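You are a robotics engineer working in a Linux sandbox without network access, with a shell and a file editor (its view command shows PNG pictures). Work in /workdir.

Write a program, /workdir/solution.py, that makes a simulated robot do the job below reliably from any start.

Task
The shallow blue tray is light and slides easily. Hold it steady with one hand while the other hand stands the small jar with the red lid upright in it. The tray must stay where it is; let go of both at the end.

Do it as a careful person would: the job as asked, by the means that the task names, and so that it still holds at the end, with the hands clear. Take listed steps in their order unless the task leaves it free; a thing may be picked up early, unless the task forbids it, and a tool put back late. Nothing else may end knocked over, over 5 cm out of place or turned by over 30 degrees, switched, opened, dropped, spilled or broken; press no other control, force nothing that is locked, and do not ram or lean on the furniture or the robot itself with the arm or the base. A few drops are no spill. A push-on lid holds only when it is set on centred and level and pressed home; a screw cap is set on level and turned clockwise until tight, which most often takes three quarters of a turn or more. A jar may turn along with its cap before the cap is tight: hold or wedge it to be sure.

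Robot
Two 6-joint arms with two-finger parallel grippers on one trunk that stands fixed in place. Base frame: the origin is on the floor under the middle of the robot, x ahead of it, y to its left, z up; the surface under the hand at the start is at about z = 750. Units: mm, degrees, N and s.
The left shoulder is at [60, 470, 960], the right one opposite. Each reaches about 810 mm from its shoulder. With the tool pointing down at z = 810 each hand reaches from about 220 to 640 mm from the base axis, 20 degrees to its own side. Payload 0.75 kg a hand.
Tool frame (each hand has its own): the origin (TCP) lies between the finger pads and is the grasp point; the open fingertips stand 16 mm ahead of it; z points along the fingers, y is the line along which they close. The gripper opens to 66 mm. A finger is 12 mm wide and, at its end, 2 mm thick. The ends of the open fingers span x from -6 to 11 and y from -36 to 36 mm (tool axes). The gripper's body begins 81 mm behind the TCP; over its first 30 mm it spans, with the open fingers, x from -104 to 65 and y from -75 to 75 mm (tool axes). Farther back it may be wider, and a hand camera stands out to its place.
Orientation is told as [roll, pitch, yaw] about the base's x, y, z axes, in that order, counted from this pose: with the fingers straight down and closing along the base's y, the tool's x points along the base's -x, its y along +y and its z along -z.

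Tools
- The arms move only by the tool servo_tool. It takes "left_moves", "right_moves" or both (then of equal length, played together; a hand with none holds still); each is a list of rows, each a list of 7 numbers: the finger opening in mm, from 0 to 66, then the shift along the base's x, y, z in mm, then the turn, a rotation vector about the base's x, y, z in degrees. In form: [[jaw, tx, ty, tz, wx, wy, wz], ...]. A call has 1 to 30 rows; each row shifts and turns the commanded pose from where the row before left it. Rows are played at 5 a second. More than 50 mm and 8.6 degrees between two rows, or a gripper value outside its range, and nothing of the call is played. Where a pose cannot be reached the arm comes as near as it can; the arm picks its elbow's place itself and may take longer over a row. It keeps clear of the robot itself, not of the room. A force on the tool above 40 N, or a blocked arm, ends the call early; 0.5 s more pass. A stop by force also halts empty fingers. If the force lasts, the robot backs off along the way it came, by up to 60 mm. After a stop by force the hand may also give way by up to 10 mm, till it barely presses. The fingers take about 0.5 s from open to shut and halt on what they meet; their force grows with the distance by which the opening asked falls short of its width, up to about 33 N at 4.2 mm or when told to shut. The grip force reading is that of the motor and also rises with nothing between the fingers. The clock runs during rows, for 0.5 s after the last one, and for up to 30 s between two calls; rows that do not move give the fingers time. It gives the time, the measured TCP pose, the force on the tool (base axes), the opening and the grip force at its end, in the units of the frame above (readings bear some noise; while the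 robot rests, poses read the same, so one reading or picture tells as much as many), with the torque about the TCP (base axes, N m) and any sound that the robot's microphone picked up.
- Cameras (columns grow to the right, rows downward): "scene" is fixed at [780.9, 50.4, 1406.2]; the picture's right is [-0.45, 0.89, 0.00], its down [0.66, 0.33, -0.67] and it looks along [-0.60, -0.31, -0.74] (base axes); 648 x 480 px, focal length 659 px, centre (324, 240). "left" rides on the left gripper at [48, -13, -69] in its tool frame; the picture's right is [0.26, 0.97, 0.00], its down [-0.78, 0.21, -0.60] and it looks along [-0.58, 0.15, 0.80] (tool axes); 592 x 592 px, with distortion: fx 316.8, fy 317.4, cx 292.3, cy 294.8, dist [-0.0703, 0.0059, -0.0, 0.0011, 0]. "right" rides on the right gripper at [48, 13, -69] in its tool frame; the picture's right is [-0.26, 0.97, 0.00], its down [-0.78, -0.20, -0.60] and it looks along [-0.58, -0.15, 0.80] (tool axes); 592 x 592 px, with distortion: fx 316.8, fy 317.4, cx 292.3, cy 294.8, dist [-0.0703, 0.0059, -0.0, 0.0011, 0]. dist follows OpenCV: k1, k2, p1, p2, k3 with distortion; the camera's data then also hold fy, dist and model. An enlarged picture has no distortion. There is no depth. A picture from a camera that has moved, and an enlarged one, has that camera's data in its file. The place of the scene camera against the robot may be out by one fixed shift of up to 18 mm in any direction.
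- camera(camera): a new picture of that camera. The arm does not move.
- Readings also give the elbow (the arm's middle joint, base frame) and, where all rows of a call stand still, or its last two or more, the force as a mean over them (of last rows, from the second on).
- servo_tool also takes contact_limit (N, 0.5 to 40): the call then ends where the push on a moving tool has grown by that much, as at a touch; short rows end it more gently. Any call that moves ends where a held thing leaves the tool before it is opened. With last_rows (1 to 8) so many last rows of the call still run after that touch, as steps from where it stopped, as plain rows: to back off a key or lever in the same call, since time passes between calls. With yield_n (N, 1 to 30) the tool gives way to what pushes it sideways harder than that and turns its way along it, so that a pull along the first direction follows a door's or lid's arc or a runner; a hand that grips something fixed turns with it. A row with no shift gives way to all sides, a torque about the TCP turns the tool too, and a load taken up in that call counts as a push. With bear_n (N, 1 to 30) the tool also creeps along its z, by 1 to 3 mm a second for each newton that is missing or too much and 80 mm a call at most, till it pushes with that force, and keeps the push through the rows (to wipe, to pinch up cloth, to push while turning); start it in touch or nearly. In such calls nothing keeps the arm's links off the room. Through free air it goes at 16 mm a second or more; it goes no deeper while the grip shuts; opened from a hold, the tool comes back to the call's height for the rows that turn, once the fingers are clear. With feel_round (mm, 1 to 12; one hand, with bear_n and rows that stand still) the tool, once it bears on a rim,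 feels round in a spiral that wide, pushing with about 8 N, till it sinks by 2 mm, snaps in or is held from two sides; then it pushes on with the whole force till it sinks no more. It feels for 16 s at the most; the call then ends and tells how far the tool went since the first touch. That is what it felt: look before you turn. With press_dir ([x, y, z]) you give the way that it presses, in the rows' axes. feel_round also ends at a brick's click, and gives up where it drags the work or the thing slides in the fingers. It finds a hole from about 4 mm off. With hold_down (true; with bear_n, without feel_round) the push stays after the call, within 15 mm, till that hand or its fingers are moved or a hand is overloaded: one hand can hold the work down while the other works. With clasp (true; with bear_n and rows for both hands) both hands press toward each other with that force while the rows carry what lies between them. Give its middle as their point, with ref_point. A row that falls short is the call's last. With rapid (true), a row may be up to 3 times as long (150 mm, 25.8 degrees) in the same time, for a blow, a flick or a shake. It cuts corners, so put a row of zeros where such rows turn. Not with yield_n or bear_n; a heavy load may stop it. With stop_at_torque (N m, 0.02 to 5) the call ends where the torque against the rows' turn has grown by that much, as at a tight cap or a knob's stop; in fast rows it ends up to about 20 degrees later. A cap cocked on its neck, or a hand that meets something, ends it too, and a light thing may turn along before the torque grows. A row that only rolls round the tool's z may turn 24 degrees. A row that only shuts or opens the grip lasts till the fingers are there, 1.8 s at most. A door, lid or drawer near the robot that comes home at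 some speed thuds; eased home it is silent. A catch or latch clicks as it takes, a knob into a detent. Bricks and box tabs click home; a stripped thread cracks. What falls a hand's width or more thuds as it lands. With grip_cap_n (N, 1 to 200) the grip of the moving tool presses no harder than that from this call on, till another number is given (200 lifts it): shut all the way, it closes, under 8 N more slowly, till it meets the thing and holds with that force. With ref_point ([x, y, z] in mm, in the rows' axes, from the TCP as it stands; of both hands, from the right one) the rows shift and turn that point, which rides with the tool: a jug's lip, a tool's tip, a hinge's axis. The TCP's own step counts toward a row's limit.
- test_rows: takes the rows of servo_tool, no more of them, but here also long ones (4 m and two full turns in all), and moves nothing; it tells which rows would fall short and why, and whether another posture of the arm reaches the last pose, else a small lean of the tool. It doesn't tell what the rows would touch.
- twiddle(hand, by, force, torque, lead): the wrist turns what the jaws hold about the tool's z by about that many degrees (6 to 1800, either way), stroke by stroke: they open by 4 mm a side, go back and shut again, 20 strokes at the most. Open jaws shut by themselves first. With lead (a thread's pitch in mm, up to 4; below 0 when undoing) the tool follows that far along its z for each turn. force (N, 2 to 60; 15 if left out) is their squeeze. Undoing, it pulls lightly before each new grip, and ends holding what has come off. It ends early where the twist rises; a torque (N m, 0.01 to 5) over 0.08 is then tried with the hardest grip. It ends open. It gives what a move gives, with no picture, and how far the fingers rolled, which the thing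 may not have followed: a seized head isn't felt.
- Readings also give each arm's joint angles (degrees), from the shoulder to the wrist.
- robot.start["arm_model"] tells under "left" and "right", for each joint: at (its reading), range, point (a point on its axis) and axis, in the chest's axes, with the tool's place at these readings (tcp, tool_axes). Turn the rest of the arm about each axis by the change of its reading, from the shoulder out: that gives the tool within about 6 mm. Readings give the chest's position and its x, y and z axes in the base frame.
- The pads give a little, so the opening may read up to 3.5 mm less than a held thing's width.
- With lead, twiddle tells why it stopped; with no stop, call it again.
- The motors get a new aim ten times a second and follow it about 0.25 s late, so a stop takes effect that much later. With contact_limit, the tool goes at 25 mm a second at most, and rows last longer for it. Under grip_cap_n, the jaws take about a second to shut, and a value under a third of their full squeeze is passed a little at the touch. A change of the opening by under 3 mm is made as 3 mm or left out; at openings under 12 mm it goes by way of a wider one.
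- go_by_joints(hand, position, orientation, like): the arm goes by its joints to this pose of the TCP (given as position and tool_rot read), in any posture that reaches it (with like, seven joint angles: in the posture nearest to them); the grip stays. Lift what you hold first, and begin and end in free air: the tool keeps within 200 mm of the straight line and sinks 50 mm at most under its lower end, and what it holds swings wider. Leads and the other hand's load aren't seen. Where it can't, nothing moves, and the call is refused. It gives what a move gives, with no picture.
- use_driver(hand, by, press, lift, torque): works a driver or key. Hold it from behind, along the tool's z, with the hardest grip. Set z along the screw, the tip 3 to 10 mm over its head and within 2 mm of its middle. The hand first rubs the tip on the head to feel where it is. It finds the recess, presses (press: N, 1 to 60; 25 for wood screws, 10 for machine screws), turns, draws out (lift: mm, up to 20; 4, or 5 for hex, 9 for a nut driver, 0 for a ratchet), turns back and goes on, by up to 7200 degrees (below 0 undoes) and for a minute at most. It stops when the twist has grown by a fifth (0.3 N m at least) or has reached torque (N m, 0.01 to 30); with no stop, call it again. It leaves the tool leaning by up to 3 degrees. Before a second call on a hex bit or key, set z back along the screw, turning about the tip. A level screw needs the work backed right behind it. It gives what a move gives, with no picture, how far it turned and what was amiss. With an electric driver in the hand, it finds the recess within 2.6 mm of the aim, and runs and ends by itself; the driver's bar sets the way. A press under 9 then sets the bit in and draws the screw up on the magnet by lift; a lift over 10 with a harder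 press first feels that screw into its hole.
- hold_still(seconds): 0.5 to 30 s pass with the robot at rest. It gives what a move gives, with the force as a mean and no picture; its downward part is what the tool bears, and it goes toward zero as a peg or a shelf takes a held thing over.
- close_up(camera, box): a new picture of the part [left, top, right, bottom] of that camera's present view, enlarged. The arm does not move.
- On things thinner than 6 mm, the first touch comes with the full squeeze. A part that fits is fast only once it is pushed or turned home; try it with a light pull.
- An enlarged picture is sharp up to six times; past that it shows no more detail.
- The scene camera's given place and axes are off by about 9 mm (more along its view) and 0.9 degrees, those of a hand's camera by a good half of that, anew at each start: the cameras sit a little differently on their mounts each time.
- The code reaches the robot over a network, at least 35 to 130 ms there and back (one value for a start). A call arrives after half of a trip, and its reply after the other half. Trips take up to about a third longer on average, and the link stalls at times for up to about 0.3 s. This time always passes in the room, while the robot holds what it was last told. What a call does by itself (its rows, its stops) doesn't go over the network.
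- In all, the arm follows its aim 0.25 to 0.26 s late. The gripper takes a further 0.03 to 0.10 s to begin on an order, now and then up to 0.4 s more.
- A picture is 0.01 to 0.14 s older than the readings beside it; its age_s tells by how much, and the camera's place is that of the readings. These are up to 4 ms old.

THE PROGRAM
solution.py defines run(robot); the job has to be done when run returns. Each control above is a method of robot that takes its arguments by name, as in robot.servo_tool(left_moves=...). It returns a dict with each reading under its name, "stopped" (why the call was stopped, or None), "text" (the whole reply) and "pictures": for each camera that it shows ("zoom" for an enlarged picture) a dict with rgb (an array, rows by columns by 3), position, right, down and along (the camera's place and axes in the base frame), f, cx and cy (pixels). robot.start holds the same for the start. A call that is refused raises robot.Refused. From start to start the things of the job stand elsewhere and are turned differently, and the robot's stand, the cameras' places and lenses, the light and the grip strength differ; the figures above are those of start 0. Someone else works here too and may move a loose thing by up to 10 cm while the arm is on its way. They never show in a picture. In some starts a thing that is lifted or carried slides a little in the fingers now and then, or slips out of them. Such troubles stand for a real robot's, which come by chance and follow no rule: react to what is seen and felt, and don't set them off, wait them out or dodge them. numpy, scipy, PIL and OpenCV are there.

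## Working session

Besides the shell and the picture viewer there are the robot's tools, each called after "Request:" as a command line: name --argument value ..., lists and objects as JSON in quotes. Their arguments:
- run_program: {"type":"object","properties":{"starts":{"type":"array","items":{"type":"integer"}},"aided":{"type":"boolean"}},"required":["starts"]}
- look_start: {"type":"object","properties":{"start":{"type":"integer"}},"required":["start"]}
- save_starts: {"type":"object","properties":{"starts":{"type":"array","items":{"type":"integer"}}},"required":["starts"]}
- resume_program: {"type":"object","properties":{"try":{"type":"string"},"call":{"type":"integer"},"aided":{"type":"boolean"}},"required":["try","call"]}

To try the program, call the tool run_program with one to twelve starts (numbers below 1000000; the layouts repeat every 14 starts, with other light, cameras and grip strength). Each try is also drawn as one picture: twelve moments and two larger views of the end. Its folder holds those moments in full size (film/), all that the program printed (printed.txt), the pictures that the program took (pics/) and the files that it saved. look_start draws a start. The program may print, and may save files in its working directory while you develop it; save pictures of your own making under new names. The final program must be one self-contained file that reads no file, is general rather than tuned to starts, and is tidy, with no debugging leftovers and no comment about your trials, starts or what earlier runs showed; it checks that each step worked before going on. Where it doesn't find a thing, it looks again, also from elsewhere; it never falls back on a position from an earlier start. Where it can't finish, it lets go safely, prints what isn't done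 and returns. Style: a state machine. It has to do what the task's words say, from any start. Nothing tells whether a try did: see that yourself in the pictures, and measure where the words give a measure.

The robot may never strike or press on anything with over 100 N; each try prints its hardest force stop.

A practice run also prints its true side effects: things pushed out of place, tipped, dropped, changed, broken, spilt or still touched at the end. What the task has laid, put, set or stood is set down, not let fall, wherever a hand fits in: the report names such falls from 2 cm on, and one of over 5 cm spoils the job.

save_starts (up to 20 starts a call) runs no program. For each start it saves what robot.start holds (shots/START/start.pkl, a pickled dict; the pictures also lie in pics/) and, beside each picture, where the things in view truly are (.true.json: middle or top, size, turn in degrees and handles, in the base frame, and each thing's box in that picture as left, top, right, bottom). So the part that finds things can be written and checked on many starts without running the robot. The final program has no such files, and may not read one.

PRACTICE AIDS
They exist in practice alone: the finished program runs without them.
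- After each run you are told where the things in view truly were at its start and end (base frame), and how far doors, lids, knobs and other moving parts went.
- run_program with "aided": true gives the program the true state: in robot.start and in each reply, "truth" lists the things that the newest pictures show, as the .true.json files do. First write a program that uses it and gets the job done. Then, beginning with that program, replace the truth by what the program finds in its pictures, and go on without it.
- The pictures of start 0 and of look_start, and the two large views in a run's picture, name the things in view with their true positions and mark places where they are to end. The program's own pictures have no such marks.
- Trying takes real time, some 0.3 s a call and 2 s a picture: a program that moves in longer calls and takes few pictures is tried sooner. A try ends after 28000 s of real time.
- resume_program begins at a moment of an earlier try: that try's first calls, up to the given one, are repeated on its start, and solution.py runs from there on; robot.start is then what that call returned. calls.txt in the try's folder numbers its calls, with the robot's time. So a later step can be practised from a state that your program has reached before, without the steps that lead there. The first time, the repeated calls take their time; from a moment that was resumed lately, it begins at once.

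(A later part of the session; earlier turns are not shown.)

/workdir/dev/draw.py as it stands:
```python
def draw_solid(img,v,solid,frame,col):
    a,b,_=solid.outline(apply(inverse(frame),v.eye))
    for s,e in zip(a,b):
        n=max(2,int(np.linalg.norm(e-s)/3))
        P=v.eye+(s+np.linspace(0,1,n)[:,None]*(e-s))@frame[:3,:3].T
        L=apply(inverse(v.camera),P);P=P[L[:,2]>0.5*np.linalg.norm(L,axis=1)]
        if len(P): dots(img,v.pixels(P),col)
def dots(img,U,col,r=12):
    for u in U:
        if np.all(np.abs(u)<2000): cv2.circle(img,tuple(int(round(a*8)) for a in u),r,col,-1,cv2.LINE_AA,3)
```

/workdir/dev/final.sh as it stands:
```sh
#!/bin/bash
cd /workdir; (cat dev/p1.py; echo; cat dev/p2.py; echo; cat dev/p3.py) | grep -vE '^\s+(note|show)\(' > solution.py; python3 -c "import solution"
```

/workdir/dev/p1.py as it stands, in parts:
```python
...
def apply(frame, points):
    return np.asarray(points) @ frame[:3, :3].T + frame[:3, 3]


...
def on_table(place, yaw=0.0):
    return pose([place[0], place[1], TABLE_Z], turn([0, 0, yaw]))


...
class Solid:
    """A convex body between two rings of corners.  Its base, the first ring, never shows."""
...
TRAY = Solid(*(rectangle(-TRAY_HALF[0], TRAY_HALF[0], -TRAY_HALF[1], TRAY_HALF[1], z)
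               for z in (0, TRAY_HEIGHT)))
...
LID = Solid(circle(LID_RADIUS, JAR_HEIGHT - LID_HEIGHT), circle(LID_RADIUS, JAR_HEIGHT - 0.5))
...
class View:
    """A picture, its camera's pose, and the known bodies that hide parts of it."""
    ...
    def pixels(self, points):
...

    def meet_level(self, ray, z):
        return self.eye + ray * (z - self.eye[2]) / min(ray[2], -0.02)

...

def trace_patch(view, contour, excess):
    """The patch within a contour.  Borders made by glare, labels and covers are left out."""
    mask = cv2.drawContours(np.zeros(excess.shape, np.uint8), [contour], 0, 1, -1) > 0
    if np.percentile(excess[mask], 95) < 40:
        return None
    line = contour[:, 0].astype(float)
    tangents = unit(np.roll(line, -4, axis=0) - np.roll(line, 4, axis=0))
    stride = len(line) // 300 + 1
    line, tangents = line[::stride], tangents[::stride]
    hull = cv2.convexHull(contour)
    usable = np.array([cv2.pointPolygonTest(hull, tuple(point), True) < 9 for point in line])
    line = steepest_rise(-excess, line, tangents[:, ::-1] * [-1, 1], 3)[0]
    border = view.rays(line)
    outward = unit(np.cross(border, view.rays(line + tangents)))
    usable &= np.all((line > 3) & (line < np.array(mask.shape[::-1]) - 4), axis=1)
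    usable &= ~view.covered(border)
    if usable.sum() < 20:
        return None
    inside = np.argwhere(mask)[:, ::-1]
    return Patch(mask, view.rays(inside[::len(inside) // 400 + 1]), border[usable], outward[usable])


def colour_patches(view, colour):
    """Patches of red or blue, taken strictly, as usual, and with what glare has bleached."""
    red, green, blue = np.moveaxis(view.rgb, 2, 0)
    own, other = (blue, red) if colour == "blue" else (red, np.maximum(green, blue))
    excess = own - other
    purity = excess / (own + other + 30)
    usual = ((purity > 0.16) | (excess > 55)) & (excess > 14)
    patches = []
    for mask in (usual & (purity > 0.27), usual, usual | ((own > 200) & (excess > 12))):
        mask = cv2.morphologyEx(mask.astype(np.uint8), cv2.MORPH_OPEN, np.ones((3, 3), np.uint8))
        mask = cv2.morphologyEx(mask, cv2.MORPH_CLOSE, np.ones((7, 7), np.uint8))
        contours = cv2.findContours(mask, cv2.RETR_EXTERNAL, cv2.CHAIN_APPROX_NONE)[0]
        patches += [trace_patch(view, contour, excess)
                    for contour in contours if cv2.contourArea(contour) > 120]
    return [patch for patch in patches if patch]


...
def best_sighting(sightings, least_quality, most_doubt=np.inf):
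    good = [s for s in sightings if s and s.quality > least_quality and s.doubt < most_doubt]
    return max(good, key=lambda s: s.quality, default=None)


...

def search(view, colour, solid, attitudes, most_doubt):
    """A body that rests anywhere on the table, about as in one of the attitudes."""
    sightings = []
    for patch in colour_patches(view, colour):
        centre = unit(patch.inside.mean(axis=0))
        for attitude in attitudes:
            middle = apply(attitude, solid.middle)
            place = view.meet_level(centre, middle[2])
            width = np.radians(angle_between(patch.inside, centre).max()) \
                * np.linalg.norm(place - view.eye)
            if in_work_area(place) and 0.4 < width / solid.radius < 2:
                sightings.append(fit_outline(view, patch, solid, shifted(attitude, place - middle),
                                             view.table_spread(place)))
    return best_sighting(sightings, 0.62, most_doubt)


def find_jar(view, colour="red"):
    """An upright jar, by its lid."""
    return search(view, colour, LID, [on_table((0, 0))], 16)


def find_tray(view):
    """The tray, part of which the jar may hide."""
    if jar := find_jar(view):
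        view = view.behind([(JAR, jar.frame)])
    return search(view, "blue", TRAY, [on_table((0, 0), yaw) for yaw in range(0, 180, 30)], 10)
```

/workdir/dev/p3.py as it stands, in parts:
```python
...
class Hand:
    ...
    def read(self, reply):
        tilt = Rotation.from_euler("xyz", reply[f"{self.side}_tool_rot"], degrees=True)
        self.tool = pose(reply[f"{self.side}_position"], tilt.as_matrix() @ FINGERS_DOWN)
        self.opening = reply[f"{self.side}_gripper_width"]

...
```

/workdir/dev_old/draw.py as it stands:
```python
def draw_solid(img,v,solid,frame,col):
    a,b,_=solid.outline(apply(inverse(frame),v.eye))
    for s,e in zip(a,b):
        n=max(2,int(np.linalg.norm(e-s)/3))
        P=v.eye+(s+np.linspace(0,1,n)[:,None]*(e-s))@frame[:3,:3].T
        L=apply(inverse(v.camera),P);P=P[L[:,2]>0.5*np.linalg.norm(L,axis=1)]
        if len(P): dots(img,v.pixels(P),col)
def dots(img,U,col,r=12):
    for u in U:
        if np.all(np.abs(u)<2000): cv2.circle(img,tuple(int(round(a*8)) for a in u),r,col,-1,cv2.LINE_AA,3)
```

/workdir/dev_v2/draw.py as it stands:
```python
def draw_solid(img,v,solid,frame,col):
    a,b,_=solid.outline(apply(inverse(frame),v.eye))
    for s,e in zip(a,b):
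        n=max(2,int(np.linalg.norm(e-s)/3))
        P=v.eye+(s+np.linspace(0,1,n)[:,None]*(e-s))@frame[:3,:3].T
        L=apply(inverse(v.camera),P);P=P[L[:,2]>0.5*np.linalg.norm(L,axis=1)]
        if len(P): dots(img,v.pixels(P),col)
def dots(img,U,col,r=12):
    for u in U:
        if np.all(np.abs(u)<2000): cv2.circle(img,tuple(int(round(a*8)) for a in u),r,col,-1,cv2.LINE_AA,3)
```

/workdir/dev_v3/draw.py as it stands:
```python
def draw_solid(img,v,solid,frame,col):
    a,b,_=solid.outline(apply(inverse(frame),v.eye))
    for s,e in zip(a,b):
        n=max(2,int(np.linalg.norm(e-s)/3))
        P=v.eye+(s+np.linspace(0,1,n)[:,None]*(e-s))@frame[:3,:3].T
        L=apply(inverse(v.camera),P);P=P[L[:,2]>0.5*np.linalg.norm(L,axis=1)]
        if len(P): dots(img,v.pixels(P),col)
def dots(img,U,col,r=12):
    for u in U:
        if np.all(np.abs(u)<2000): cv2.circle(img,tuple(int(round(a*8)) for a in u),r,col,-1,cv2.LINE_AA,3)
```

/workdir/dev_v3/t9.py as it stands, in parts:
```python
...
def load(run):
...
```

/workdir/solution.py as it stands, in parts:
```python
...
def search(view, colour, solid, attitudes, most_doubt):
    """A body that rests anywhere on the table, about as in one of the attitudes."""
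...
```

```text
truly, at the start (base frame, mm): blue motor tray middle [413.0, -132.0, 767.0], turned 179.0 degrees; M3 parts jar middle [430.0, -225.0, 777.0], turned -90.0 degrees; blue motor tray top [413.0, -132.0, 752.0], turned 179.0 degrees; blue jar lid middle [430.0, -345.0, 802.0], turned -90.0 degrees; M2 parts jar middle [430.0, -345.0, 777.0], turned -90.0 degrees; red jar lid middle [430.0, -225.0, 802.0], turned -90.0 degrees; yellow battery black lead middle [593.0, -401.0, 758.0]; yellow battery red lead middle [600.0, -401.0, 762.0]; yellow battery middle [595.0, -300.0, 768.0], turned -90.0 degrees; yellow battery plug middle [599.0, -476.0, 754.0], turned -180.0 degrees; blue battery black lead middle [683.0, -402.0, 758.0]; blue battery red lead middle [690.0, -401.0, 761.0]; blue battery middle [685.0, -300.0, 766.0], turned -90.0 degrees; blue battery plug middle [689.0, -476.0, 754.0], turned -180.0 degrees; battery checker middle [615.0, -200.0, 766.0], turned 0.0 degrees; tied strap bundle middle [530.0, -653.0, 770.0], turned -88.0 degrees
truly, at the end (base frame, mm): blue motor tray middle [413.0, -133.0, 767.0], turned 179.0 degrees; M3 parts jar middle [436.0, -132.0, 779.0], turned -91.0 degrees; blue motor tray top [413.0, -133.0, 752.0], turned 179.0 degrees; blue jar lid middle [430.0, -345.0, 802.0], turned -90.0 degrees; red jar lid middle [436.0, -132.0, 804.0], turned -91.0 degrees; M2 parts jar middle [430.0, -345.0, 777.0], turned -90.0 degrees; yellow battery middle [595.0, -300.0, 768.0], turned -90.0 degrees; battery checker middle [615.0, -200.0, 766.0], turned 0.0 degrees; circuit board middle [625.0, 255.0, 756.0], turned -84.0 degrees; circuit board middle [625.0, 180.0, 756.0], turned -98.0 degrees; yellow battery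 black lead middle [593.0, -401.0, 758.0]; yellow battery red lead middle [600.0, -401.0, 762.0]; charge lead plug middle [662.0, -236.0, 754.0], turned 180.0 degrees; parts dish middle [635.0, 102.0, 762.0], turned -90.0 degrees; blue battery middle [685.0, -300.0, 766.0], turned -90.0 degrees; charge lead middle [687.0, -181.0, 753.0]
truly, parts that move: charger mode dial turns from -30 (shut) to 30 (open) degrees: 30 at the start, 30 to 30 on the way, 30 at the end; charger start button slides from 0 (shut) to 2 (open) mm: -0 at the start, -0 to -0 on the way, -0 at the end
The jar stands in the tray, and both hands are clear.

start 61: the program ran to its end; ended at 78 s after 58 calls; force stops 0; side effects: none; picture: runs/018_start61/film.png
truly, at the start (base frame, mm): blue motor tray middle [375.0, 174.0, 767.0], turned -110.0 degrees; M3 parts jar middle [395.0, -90.0, 777.0], turned -90.0 degrees; blue motor tray top [375.0, 174.0, 752.0], turned -110.0 degrees; red jar lid middle [395.0, -90.0, 802.0], turned -90.0 degrees; blue jar lid middle [395.0, -210.0, 802.0], turned -90.0 degrees; M2 parts jar middle [395.0, -210.0, 777.0], turned -90.0 degrees; battery checker middle [615.0, -200.0, 766.0], turned 0.0 degrees; yellow battery middle [595.0, -300.0, 768.0], turned -90.0 degrees; radio pitch stick middle [676.0, -86.0, 814.0], turned to -0.0 degrees (shut -25.0, open 25.0); radio roll gimbal middle [676.0, -86.0, 788.0], turned to 0.0 degrees (shut -25.0, open 25.0); radio power button middle [672.0, -40.0, 792.0], slid to -0.0 (shut 0.0, open 2.0); radio throttle stick middle [664.0, 6.0, 811.0], turned to -25.0 degrees (shut -25.0, open 25.0); radio controller middle [678.0, -40.0, 774.0], turned -90.0 degrees; charge lead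 plug middle [662.0, -236.0, 754.0], turned -180.0 degrees; radio beeper switch middle [709.0, -98.0, 803.0], turned to -20.0 degrees (shut -20.0, open 20.0); charge lead middle [687.0, -181.0, 753.0]
truly, at the end (base frame, mm): blue motor tray middle [378.0, 173.0, 767.0], turned -110.0 degrees; M3 parts jar middle [374.0, 153.0, 779.0], turned -52.0 degrees; blue motor tray top [378.0, 173.0, 752.0], turned -110.0 degrees; blue jar lid middle [395.0, -210.0, 802.0], turned -90.0 degrees; red jar lid middle [374.0, 153.0, 804.0], turned -52.0 degrees; M2 parts jar middle [395.0, -210.0, 777.0], turned -90.0 degrees; yellow battery middle [595.0, -300.0, 768.0], turned -90.0 degrees; circuit board middle [625.0, 255.0, 756.0], turned -84.0 degrees; battery checker middle [615.0, -200.0, 766.0], turned 0.0 degrees; circuit board middle [625.0, 180.0, 756.0], turned -98.0 degrees; yellow battery black lead middle [593.0, -401.0, 758.0]; yellow battery red lead middle [601.0, -401.0, 762.0]; parts dish middle [635.0, 102.0, 762.0], turned -90.0 degrees; charge lead plug middle [662.0, -236.0, 754.0], turned -180.0 degrees; radio pitch stick middle [676.0, -86.0, 814.0], turned to -0.0 degrees (shut -25.0, open 25.0); blue battery middle [685.0, -300.0, 766.0], turned -90.0 degrees
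truly, parts that move: radio pitch stick turns from -25 (shut) to 25 (open) degrees: -0 at the start, -0 to -0 on the way, -0 at the end; radio roll gimbal turns from -25 (shut) to 25 (open) degrees: 0 at the start, 0 to 0 on the way, 0 at the end; radio power button slides from 0 (shut) to 2 (open) mm: -0 at the start, -0 to -0 on the way, -0 at the end; radio throttle stick turns from -25 (shut) to 25 (open) degrees: -25 at the start, -25 to -25 on the way, -25 at the end; radio beeper switch turns from -20 (shut) to 20 (open) degrees: -20 at the start, -20 to -20 on the way, -20 at the end; charger mode dial turns from -30 (shut) to 30 (open) degrees: 30 at the start, 30 to 30 on the way, 30 at the end; charger start button slides from 0 (shut) to 2 (open) mm: -0 at the start, -0 to -0 on the way, -0 at the end; charger stop button slides from 0 (shut) to 2 (open) mm: -0 at the start, -0 to -0 on the way, -0 at the end
The jar stands in the tray, and both hands are clear.
```

```bash
cd /workdir; cp solution.py dev/final_v1.py; cut -c1-150 runs/018_start59/calls.txt | sed -n 14,45p; ls runs/018_start59/pics | grep png | tr '\n' ' '
```

```text
14 25.7 s camera
15 27.1 s servo_tool
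16 27.2 s camera
17 28.6 s servo_tool
18 28.7 s camera
19 30.6 s servo_tool
20 30.6 s camera
21 30.7 s camera
22 33.8 s servo_tool
23 33.8 s camera
24 34.0 s camera
25 36.2 s servo_tool
26 36.3 s camera
27 38.0 s servo_tool
28 40.1 s servo_tool
29 40.2 s camera
30 42.4 s servo_tool
31 42.5 s camera
32 42.7 s camera
33 42.8 s camera
34 45.8 s servo_tool
35 45.9 s camera
36 46.0 s camera
37 48.5 s servo_tool
38 48.6 s camera
39 50.3 s servo_tool
40 52.5 s servo_tool
41 52.5 s camera
42 54.2 s servo_tool
43 54.3 s camera
44 55.7 s servo_tool
45 55.8 s camera
000_left.png 000_right.png 000_scene.png 002_left.png 005_right.png 006_scene.png 010_left.png 012_left.png 014_left.png 017_left.png 019_left.png 021_left.png 023_scene.png 024_right.png 026_right.png 027_scene.png 029_right.png 033_right.png 035_right.png 036_scene.png 037_right.png 039_right.png 040_scene.png 042_right.png 046_right.png 048_right.png 050_right.png 053_right.png 055_right.png 058_right.png 060_right.png 062_right.png 072_right.png 077_right.png 081_left.png 087_left.png 
```

View /workdir/runs/018_start59/film.png

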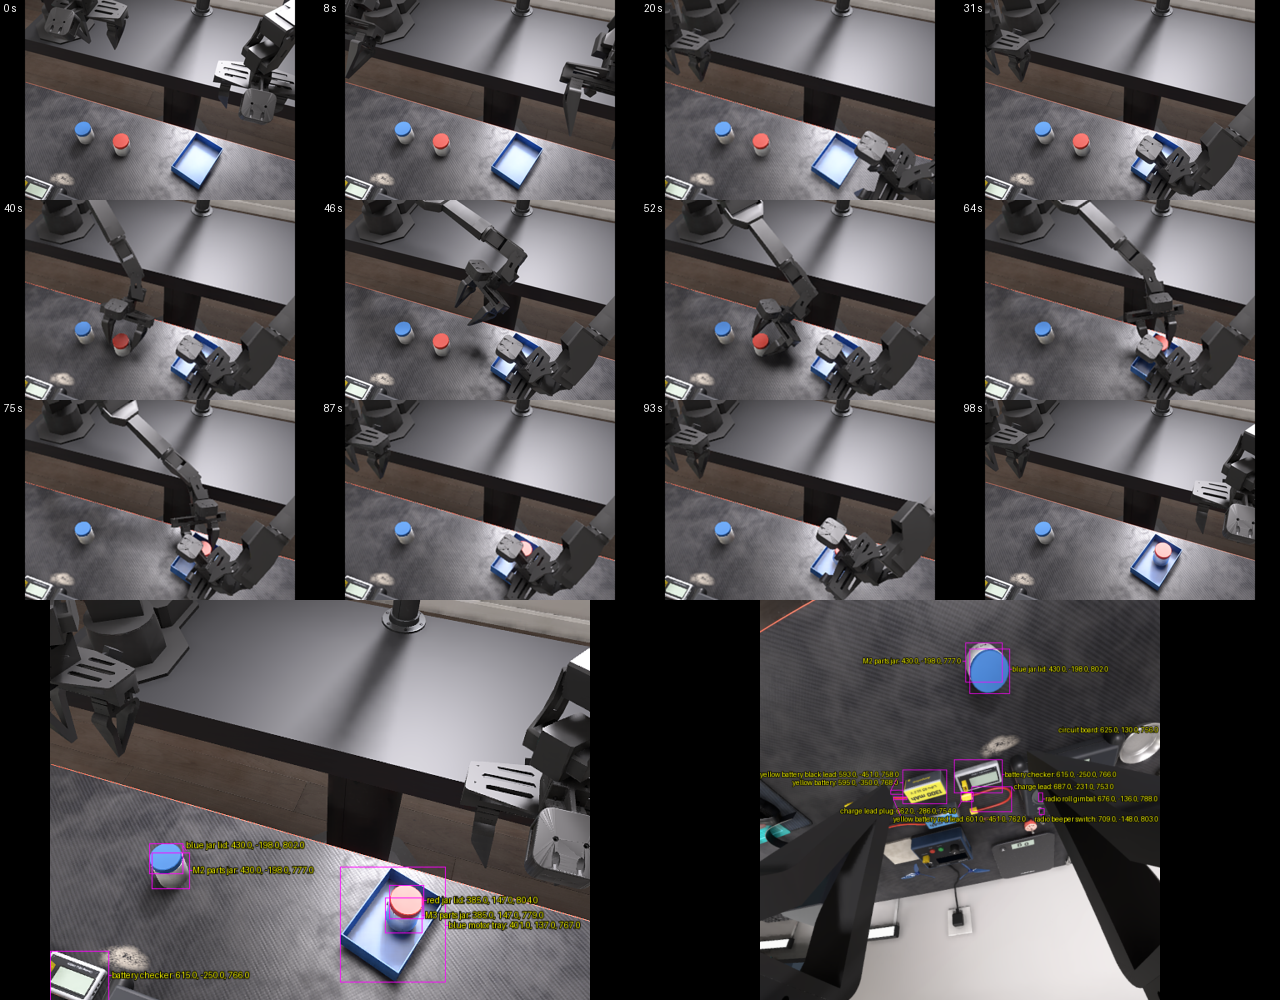

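```bash
cd /workdir; python3 - <<'EOF'
import cv2,numpy as np
ims=[cv2.imread(f'runs/018_start59/pics/{n}_right.png') for n in ('029','033','046')]
cv2.imwrite('dev/t.png',np.hstack(ims))
EOF
```

```text
(no output)
```

View /workdir/dev/t.png

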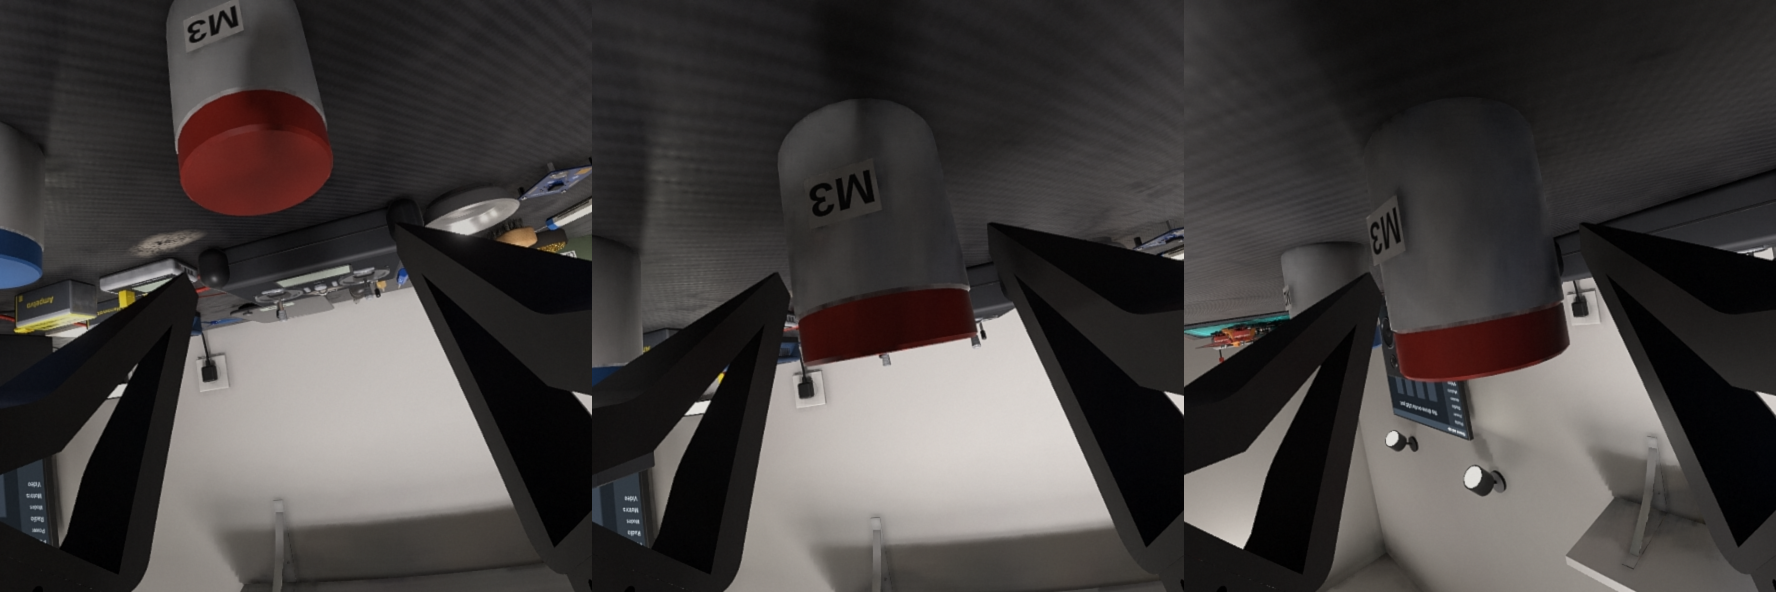

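```bash
cd /workdir; python3 - <<'EOF'
import cv2,numpy as np,json
from solution import *
for n in ('029','033','046','048','050','053','055','058','060','062'):
    j=json.load(open(f'runs/018_start59/pics/{n}_right.json'))
    rgb=cv2.imread(f'runs/018_start59/pics/{n}_right.png')[...,::-1]
    im=cv2.GaussianBlur(rgb.astype(np.float32),(0,0),.8)
    r,g,b=np.moveaxis(im,2,0);o=np.maximum(g,b);e=r-o;p=e/(r+o+30)
    m=(((p>.16)|(e>55))&(e>14)).astype(np.uint8)
    k,l,st,c=cv2.connectedComponentsWithStats(m);i=1+st[1:,4].argmax()
    print(n,st[i,4],np.percentile(e[l==i],[5,50,95]).round(0),np.percentile(p[l==i],[5,50,95]).round(2))
print(j.keys())
EOF
cat dev/t1.py; cat dev/t9.py; cat dev/t10.py; ls shots | wc -l
```

```text
029 16078 [36. 60. 70.] [0.32 0.39 0.47]
033 9302 [25. 32. 40.] [0.24 0.39 0.42]
046 8430 [20. 48. 58.] [0.23 0.43 0.45]
048 7793 [18. 53. 66.] [0.2  0.44 0.46]
050 7304 [20. 44. 55.] [0.26 0.43 0.45]
053 7527 [19. 49. 63.] [0.25 0.43 0.45]
055 7652 [26. 36. 47.] [0.24 0.36 0.42]
058 8163 [24. 48. 61.] [0.25 0.43 0.45]
060 8114 [25. 45. 53.] [0.24 0.44 0.46]
062 8135 [28. 46. 66.] [0.24 0.42 0.45]
dict_keys(['position', 'right', 'down', 'along', 'f', 'cx', 'cy', 'fy', 'dist', 'model', 'age_s'])
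import pickle,json,time,sys
exec(open('dev/p1.py').read())
np.set_printoptions(precision=1,suppress=True,linewidth=200)
R0=np.diag([-1.,1,-1])
def truth(s):
    T={}
    for c in ['scene','left','right']:
        for t in json.load(open(f'shots/{s}/pics/000_{c}.true.json'))['things']:
            if 'centre' in t: T[t['name']]=t
    return T
for s in map(int,sys.argv[1:]):
    d=pickle.load(open(f'shots/{s}/start.pkl','rb'));T=truth(s)
    for c in ['scene','left','right']:
        t0=time.time();p=d['pictures'][c];o=f'{s} {c:5s}'
        if c=='scene': v=View(p);o+='     '
        else:
            tool=pose(d[c+'_position'],Rotation.from_euler('xyz',d[c+'_tool_rot'],degrees=True).as_matrix()@R0)
            m,q=find_mount(p,66,inverse(tool)@camera_pose(p));o+=f' {q:.2f}'
            v=View(p,tool@m);v.covers=[(f,tool) for f in finger_solids(66)];v.pivot=tool[:3,3];v.tilt_doubt=3
        for n,r in(('blue motor tray',find_tray(v)),('M3 parts jar',find_jar(v)),('M2 parts jar',find_jar(v,'blue'))):
            if r is None: o+=' | '+' '*40;continue
            e=r.frame[:3,3]-[*T[n]['centre'][:2],750]
            o+=' | %5.1f %5.1f %5.1f'%tuple(e)+' y%5.1f t%4.1f q%.2f d%3.1f'%(wrapped(yaw_of(r.frame)-T[n]['yaw'],180) if n[0]=='b' else 0,angle_between(r.frame[:3,2],UP),r.quality,r.doubt)
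        print(o,'%.1fs'%(time.time()-t0))
import pickle,sys,glob
for f in('p1','p2','p3','draw','mont'):exec(open(f'dev/{f}.py').read())
np.set_printoptions(precision=2,suppress=True,linewidth=200)
def note(*a):pass
class R:pass
def load(run):
    st,log=pickle.load(open(f'runs/{run}/log.pkl','rb'));r=R();r.start=st
    H={s:Hand(r,s) for s in('left','right')};done=set();V={}
    for i,(n,k,rep) in enumerate(log,1):
        if n=='servo_tool':
            for h in H.values():h.read(rep)
        if n=='camera':
            c=k['camera'];p=rep['pictures'][c]
            if c=='scene':V[i]=View(p);continue
            if c not in done:
                m,q=find_mount(p,H[c].opening,H[c].nominal_mount)
                if q>.7: H[c].mount=m;done.add(c)
                continue
            V[i]=H[c].view(p)
    return V
if __name__=='__main__':
    ims=[]
    for a in sys.argv[1:]:
        run,i,col=a.split(':');v=load(run)[int(i)];im=v.rgb[...,::-1].astype(np.uint8).copy()
        for k,pa in enumerate(colour_patches(v,col)): dots(im,v.pixels(v.eye+100*pa.border),[(0,255,0),(0,255,255),(255,0,255),(255,255,0)][k%4],8)
        ims.append(im)
    cv2.imwrite('dev/t.png',mont(ims,3))
exec(open('dev/t9.py').read().split("if __name__")[0])
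import time
for a in sys.argv[1:]:
    run,i,col=a.split(':');v=load(run)[int(i)];t=time.time()
    s=find_tray(v) if col=='blue' else find_jar(v)
    print(a,s and (s.frame[:3,3],round(yaw_of(s.frame),1),np.array([s.matched,s.filled,s.contained,s.doubt])),round(time.time()-t,2))
20
```

```bash
cd /workdir; ls runs/016_start5 | tr '\n' ' '; cat > dev/corpus.py <<'EOF'
import pickle,sys,glob,numpy as np
def build(d,extra,runs):
    out=[]
    for run in runs:
        G={'__name__':'__main__','note':lambda*a:0,'show':lambda*a:0,'print':lambda*a:0}
        exec(''.join(open(f'{d}/{f}.py').read() for f in('p1','p2','p3'))+(open(extra).read() if extra else ''),G)
        st,log=pickle.load(open(f'{run}/log.pkl','rb'));it=iter(log);n=[0]
        class R:
            start=st
            class Refused(Exception):pass
            def __getattr__(s,name):
                def c(**k):
                    a,b,r=next(it);n[0]+=1;assert a==name;return r
                return c
        vi=G['View'].__init__
        def init(s,p,camera=None): vi(s,p,camera);s.pic=p
        G['View'].__init__=init
        def pack(v): return dict(pic=v.pic,camera=v.camera,covers=[(s.__dict__,f) for s,f in v.covers],pivot=v.pivot,tilt=v.tilt_doubt)
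        def wrap(name):
            f=G[name]
            def w(v,col,solid,*a):
                r=f(v,col,solid,*a);out.append((run,n[0],name,pack(v),col,'TRAY' if solid is G['TRAY'] else 'LID',a,r and r.frame));return r
            G[name]=w
        wrap('track');wrap('search')
        try: G['Job'](R()).run()
        except (AssertionError,StopIteration,KeyError) as e: print(run,'diverged',n)
    return out
C=build('dev_v3',None,sorted(glob.glob('runs/014_*')))+build('dev_v3','dev/inject.py',sorted(glob.glob('runs/015_*')))+build('dev','dev/inject.py',sorted(glob.glob('runs/016_*')))
pickle.dump(C,open('dev/corpus.pkl','wb'));print(len(C))
EOF
export OMP_NUM_THREADS=1 OPENBLAS_NUM_THREADS=1; time python3 dev/corpus.py
cat > dev/t15.py <<'EOF'
import pickle,sys,time
exec(open(sys.argv[1]+'/p1.py').read())
C=pickle.load(open('dev/corpus.pkl','rb'))
def view(d,gain):
    p=dict(d['pic']);p['rgb']=np.clip(np.asarray(p['rgb'],float)*gain,0,255).astype(np.uint8)
    v=View(p,d['camera']);v.pivot,v.tilt_doubt=d['pivot'],d['tilt']
    for s,f in d['covers']:
        o=Solid.__new__(Solid);o.__dict__=s;v.covers.append((o,f))
    return v
if __name__=='__main__':
  for g in sys.argv[2:]:
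    gain=np.array(eval(g));S={};t=time.time();odd=[]
    for i,(run,n,name,d,col,solid,a,old) in enumerate(C):
        so=globals()[solid];r=globals()[name](view(d,gain),col,so,*a);c=S.setdefault((name,col,solid),Counter())
        if old is None:
            c['new' if r else 'none']+=1
            if r: odd.append(('new',i))
        elif r is None: c['lost']+=1
        else:
            e=np.linalg.norm(apply(r.frame,so.middle)-apply(old,so.middle))
            bad=e>(3 if name=='track' else 20);c['off' if bad else 'ok']+=1
            if bad: odd.append((i,round(e)))
    print(sys.argv[1],g,'%.0fs'%(time.time()-t),odd[:14])
    for k,c in sorted(S.items()): print('   ',*k,dict(sorted(c.items())))
EOF
```

```text
calls.txt film film.png fits.jpg log.pkl notes.txt pics printed.txt solution.py 1358
real	3m22.352s
user	3m16.312s
sys	0m6.647s
```

```bash
cd /workdir; python3 - <<'EOF'
p='dev/p1.py'; s=open(p).read()
def rep(a,b):
    global s
    assert s.count(a)==1,a
    s=s.replace(a,b)
rep('def trace_patch(view, contour, excess):','def trace_patch(view, contour, excess, vivid):')
rep('    if np.percentile(excess[mask], 95) < 40:','    if vivid[mask].mean() < 0.05:')
rep('''& (excess > 14)
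''','''& (excess > 9)
    vivid = (purity > 0.25) | (excess > 40)
''')
rep('trace_patch(view, contour, excess)\n','trace_patch(view, contour, excess, vivid)\n')
open(p,'w').write(s)
EOF
export OMP_NUM_THREADS=1 OPENBLAS_NUM_THREADS=1; (python3 dev/t15.py dev_v3 0.55 > /tmp/a.txt &  python3 dev/t15.py dev 1 0.55 > /tmp/b.txt; wait); cat /tmp/a.txt /tmp/b.txt
```

```text
dev_v3 0.55 96s [('new', 312), (496, 4), (1059, 8), (1087, 3)]
    search blue LID {'new': 1, 'none': 122, 'ok': 177}
    search blue TRAY {'lost': 4, 'none': 18, 'ok': 138}
    search red LID {'lost': 7, 'none': 122, 'ok': 301}
    track blue TRAY {'lost': 3, 'off': 3, 'ok': 216}
    track red LID {'lost': 47, 'ok': 199}
dev 1 107s []
    search blue LID {'none': 123, 'ok': 177}
    search blue TRAY {'none': 18, 'ok': 142}
    search red LID {'none': 122, 'ok': 308}
    track blue TRAY {'ok': 222}
    track red LID {'ok': 246}
dev 0.55 97s [('new', 312), (496, 4), (1059, 8)]
    search blue LID {'new': 1, 'none': 122, 'ok': 177}
    search blue TRAY {'lost': 4, 'none': 18, 'ok': 138}
    search red LID {'lost': 7, 'none': 122, 'ok': 301}
    track blue TRAY {'off': 2, 'ok': 220}
    track red LID {'ok': 246}
```

```bash
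cd /workdir; export OMP_NUM_THREADS=1 OPENBLAS_NUM_THREADS=1; (python3 dev/t15.py dev 1.25 0.35 > /tmp/a.txt &  python3 dev/t15.py dev "(1.1,1,0.9)" "(0.9,1,1.1)" > /tmp/b.txt; wait); cat /tmp/a.txt /tmp/b.txt
```

```text
dev 1.25 105s [(28, 3), ('new', 125), ('new', 126), (318, 3), (320, 3), (496, 3), ('new', 909)]
    search blue LID {'new': 1, 'none': 122, 'ok': 177}
    search blue TRAY {'none': 18, 'ok': 142}
    search red LID {'lost': 2, 'new': 2, 'none': 120, 'ok': 306}
    track blue TRAY {'off': 4, 'ok': 218}
    track red LID {'ok': 246}
dev 0.35 93s [(263, 29), (496, 4), (625, 3), (626, 4), ('new', 961), (1087, 3)]
    search blue LID {'lost': 7, 'new': 1, 'none': 122, 'ok': 170}
    search blue TRAY {'lost': 8, 'none': 18, 'off': 1, 'ok': 133}
    search red LID {'lost': 11, 'none': 122, 'ok': 297}
    track blue TRAY {'lost': 3, 'off': 2, 'ok': 217}
    track red LID {'off': 2, 'ok': 244}
dev (1.1,1,0.9) 109s [(1059, 8), (1087, 3)]
    search blue LID {'lost': 1, 'none': 123, 'ok': 176}
    search blue TRAY {'lost': 8, 'none': 18, 'ok': 134}
    search red LID {'lost': 4, 'none': 122, 'ok': 304}
    track blue TRAY {'lost': 2, 'off': 2, 'ok': 218}
    track red LID {'ok': 246}
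dev (0.9,1,1.1) 111s [('new', 10), (625, 6), (693, 21), ('new', 702), (1310, 20), ('new', 1319)]
    search blue LID {'lost': 3, 'new': 3, 'none': 120, 'ok': 174}
    search blue TRAY {'lost': 1, 'none': 18, 'off': 2, 'ok': 139}
    search red LID {'lost': 6, 'none': 122, 'ok': 302}
    track blue TRAY {'lost': 1, 'ok': 221}
    track red LID {'off': 1, 'ok': 245}
```

```bash
cd /workdir; python3 - <<'EOF'
import sys;sys.argv=['x','dev'];__name__='x';exec(open('dev/t15.py').read())
for i,g in [(312,.55),(125,1.25),(909,1.25),(961,.35),(10,(.9,1,1.1)),(702,(.9,1,1.1)),(1319,(.9,1,1.1))]:
    run,n,name,d,col,solid,a,old=C[i];r=search(view(d,np.array(g)),col,globals()[solid],*a)
    st,log=pickle.load(open(run+'/log.pkl','rb'))
    import json
    s=int(run.split('start')[1])%14
    T={t['name']:t['centre'] for t in json.load(open(f'shots/{s}/pics/000_scene.true.json'))['things'] if 'centre' in t}
    print(run,n,col,r.frame[:3,3].round(),round(r.quality,2),'true',T['M2 parts jar'] if col=='blue' else (T['M3 parts jar'],T['blue motor tray']))
EOF
bash dev/final.sh; diff solution.py dev/final_v1.py
```

```text
runs/014_start47 5 blue [596. 187. 731.] 0.65 true [395.0, -210.0, 777.0]
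runs/014_start42 57 red [347. 125. 750.] 0.83 true ([480.0, -223.0, 777.0], [446.0, -45.0, 767.0])
runs/015_start8 52 blue [ 472. -334.  748.] 0.77 true [480.0, -359.0, 777.0]
runs/015_start9 29 blue [461. 147. 742.] 0.62 true [430.0, -112.0, 777.0]
runs/014_start40 5 blue [622. 179. 743.] 0.69 true [480.0, -53.0, 777.0]
runs/015_start5 5 blue [590. 187. 748.] 0.63 true [395.0, -210.0, 777.0]
runs/016_start5 5 blue [590. 187. 748.] 0.63 true [395.0, -210.0, 777.0]
287c287
< def trace_patch(view, contour, excess, vivid):
---
> def trace_patch(view, contour, excess):
290c290
<     if vivid[mask].mean() < 0.05:
---
>     if np.percentile(excess[mask], 95) < 40:
315,316c315
<     usual = ((purity > 0.16) | (excess > 55)) & (excess > 9)
<     vivid = (purity > 0.25) | (excess > 40)
---
>     usual = ((purity > 0.16) | (excess > 55)) & (excess > 14)
322c321
<         patches += [trace_patch(view, contour, excess, vivid)
---
>         patches += [trace_patch(view, contour, excess)
```

```bash
cd /workdir; python3 - <<'EOF'
import sys;sys.argv=['x','dev'];__name__='x';exec(open('dev/t15.py').read());exec(open('dev/draw.py').read())
ims=[]
for i,g in [(125,1.25),(961,.35),(10,(.9,1,1.1))]:
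    run,n,name,d,col,solid,a,old=C[i];v=view(d,np.array(g));r=search(v,col,globals()[solid],*a)
    print(r.matched,r.filled,r.contained,r.doubt)
    im=v.rgb[...,::-1].astype(np.uint8).copy();draw_solid(im,v,LID,r.frame,(0,255,0));ims.append(cv2.resize(im,(592,592)))
cv2.imwrite('dev/t.png',np.hstack(ims))
Q={}
for run,n,name,d,col,solid,a,old in C:
    if name=='search' and old is not None:
        r=search(view(d,1),col,globals()[solid],*a);Q.setdefault((col,solid,'hand' if d['tilt']>1 else 'scene'),[]).append((r.quality,r.doubt))
for k,q in Q.items(): print(k,len(q),np.percentile(np.array(q)[:,0],[0,2,5,10,25,50]).round(2),np.percentile(np.array(q)[:,1],[50,90,98,100]).round(1))
EOF
```

```text
0.8857142857142857 0.9523809523809523 0.9841269841269841 12.467048832331232
0.6287878787878788 1.0 0.9869791666666666 12.164961550720212
0.7010309278350515 0.9830508474576272 1.0 9.49730272081804
('red', 'LID', 'scene') 94 [0.9  0.9  0.9  0.98 1.   1.  ] [ 6.8  9.5 12.7 14. ]
('blue', 'TRAY', 'scene') 38 [0.76 0.76 0.76 0.86 0.95 0.98] [2.5 4.3 4.7 5.2]
('red', 'LID', 'hand') 214 [0.82 0.92 0.94 0.97 1.   1.  ] [ 2.   6.5 14.7 15.9]
('blue', 'TRAY', 'hand') 104 [0.71 0.77 0.83 0.86 0.94 0.98] [1.5 4.4 7.4 9. ]
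('blue', 'LID', 'scene') 98 [0.64 0.68 0.81 0.92 0.99 1.  ] [ 8.8 13.5 15.1 15.3]
('blue', 'LID', 'hand') 79 [0.89 0.98 0.99 0.99 1.   1.  ] [ 2.7  5.7 10.3 11.6]
```

View /workdir/dev/t.png

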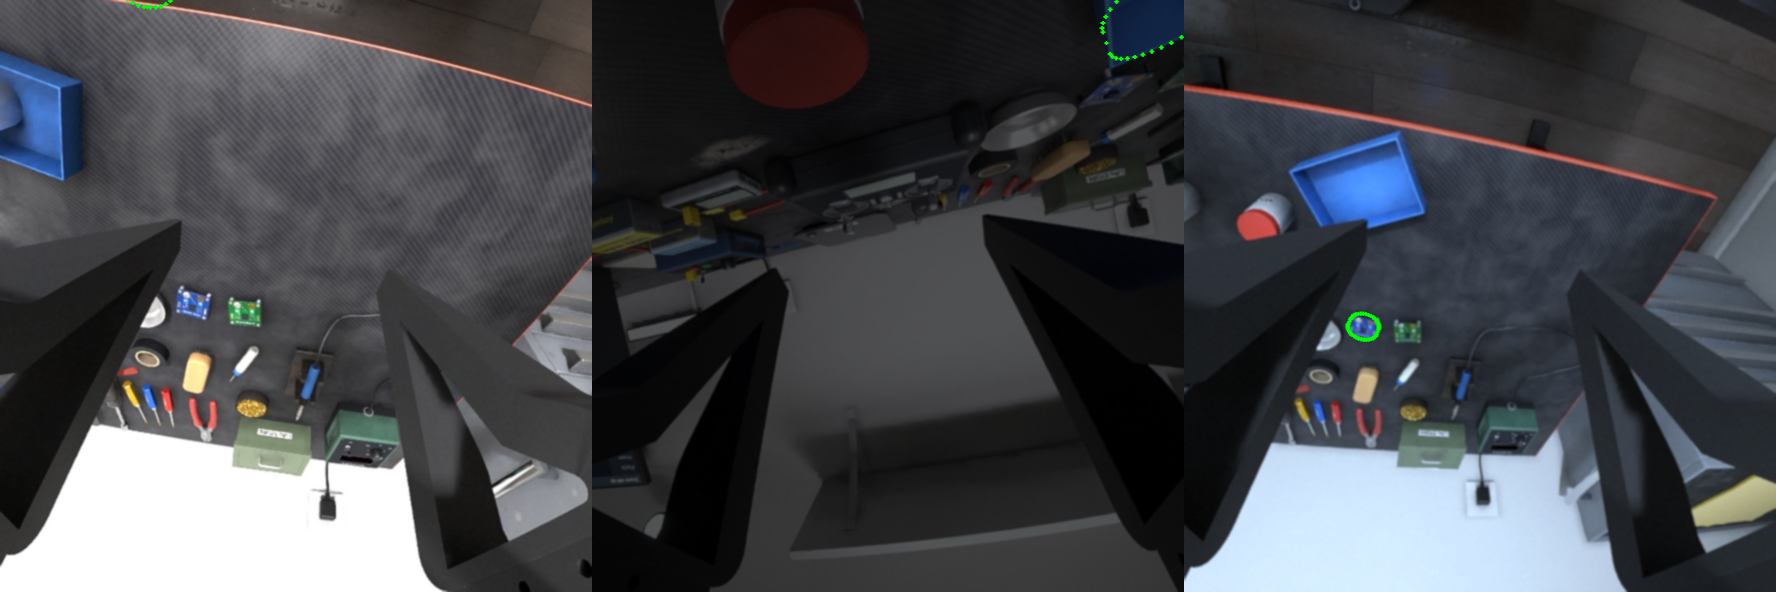

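```bash
cd /workdir; python3 - <<'EOF'
p='dev/p1.py'; s=open(p).read()
def rep(a,b):
    global s
    assert s.count(a)==1,a
    s=s.replace(a,b)
rep('''    def meet_level(self''','''    def shows(self, point):
        pixel = self.pixels(point)
        return np.all((pixel > 0) & (pixel < self.rgb.shape[1::-1]))

    def meet_level(self''')
rep('def search(view, colour, solid, attitudes, most_doubt):','def search(view, colour, solid, attitudes, least_quality, most_doubt):')
rep('''    return best_sighting(sightings, 0.62, most_doubt)
''','''    in_picture = [s for s in sightings if s and view.shows(apply(s.frame, solid.middle))]
    return best_sighting(in_picture, least_quality, most_doubt)
''')
rep('[on_table((0, 0))], 16)','[on_table((0, 0))], least_quality=0.75, most_doubt=16)')
rep('''    return search(view, "blue", TRAY, [on_table((0, 0), yaw) for yaw in range(0, 180, 30)], 10)
''','''    attitudes = [on_table((0, 0), yaw) for yaw in range(0, 180, 30)]
    return search(view, "blue", TRAY, attitudes, least_quality=0.62, most_doubt=10)
''')
open(p,'w').write(s)
p='dev/t15.py'; s=open(p).read()
rep("so=globals()[solid];","so=globals()[solid];a=a if name=='track' else (a[0],.75 if solid=='LID' else .62,a[1]);")
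open(p,'w').write(s)
EOF
export OMP_NUM_THREADS=1 OPENBLAS_NUM_THREADS=1; (python3 dev/t15.py dev 1 1.25 > /tmp/a.txt &  python3 dev/t15.py dev 0.55 "(0.9,1,1.1)" > /tmp/b.txt; wait); cat /tmp/a.txt /tmp/b.txt; bash dev/final.sh; awk 'length>100' solution.py
```

```text
dev 1 105s []
    search blue LID {'lost': 12, 'none': 123, 'ok': 165}
    search blue TRAY {'lost': 8, 'none': 18, 'ok': 134}
    search red LID {'lost': 21, 'none': 122, 'ok': 287}
    track blue TRAY {'ok': 222}
    track red LID {'ok': 246}
dev 1.25 119s [(28, 3), (318, 3), (320, 3), (496, 3), ('new', 909)]
    search blue LID {'lost': 10, 'new': 1, 'none': 122, 'ok': 167}
    search blue TRAY {'lost': 8, 'none': 18, 'ok': 134}
    search red LID {'lost': 23, 'none': 122, 'ok': 285}
    track blue TRAY {'off': 4, 'ok': 218}
    track red LID {'ok': 246}
dev 0.55 97s [(496, 4), (1059, 8)]
    search blue LID {'lost': 13, 'none': 123, 'ok': 164}
    search blue TRAY {'lost': 12, 'none': 18, 'ok': 130}
    search red LID {'lost': 29, 'none': 122, 'ok': 279}
    track blue TRAY {'off': 2, 'ok': 220}
    track red LID {'ok': 246}
dev (0.9,1,1.1) 123s [(625, 6), (693, 21), (1310, 20)]
    search blue LID {'lost': 15, 'none': 123, 'ok': 162}
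    search blue TRAY {'lost': 9, 'none': 18, 'off': 2, 'ok': 131}
    search red LID {'lost': 23, 'none': 122, 'ok': 285}
    track blue TRAY {'lost': 1, 'ok': 221}
    track red LID {'off': 1, 'ok': 245}
```

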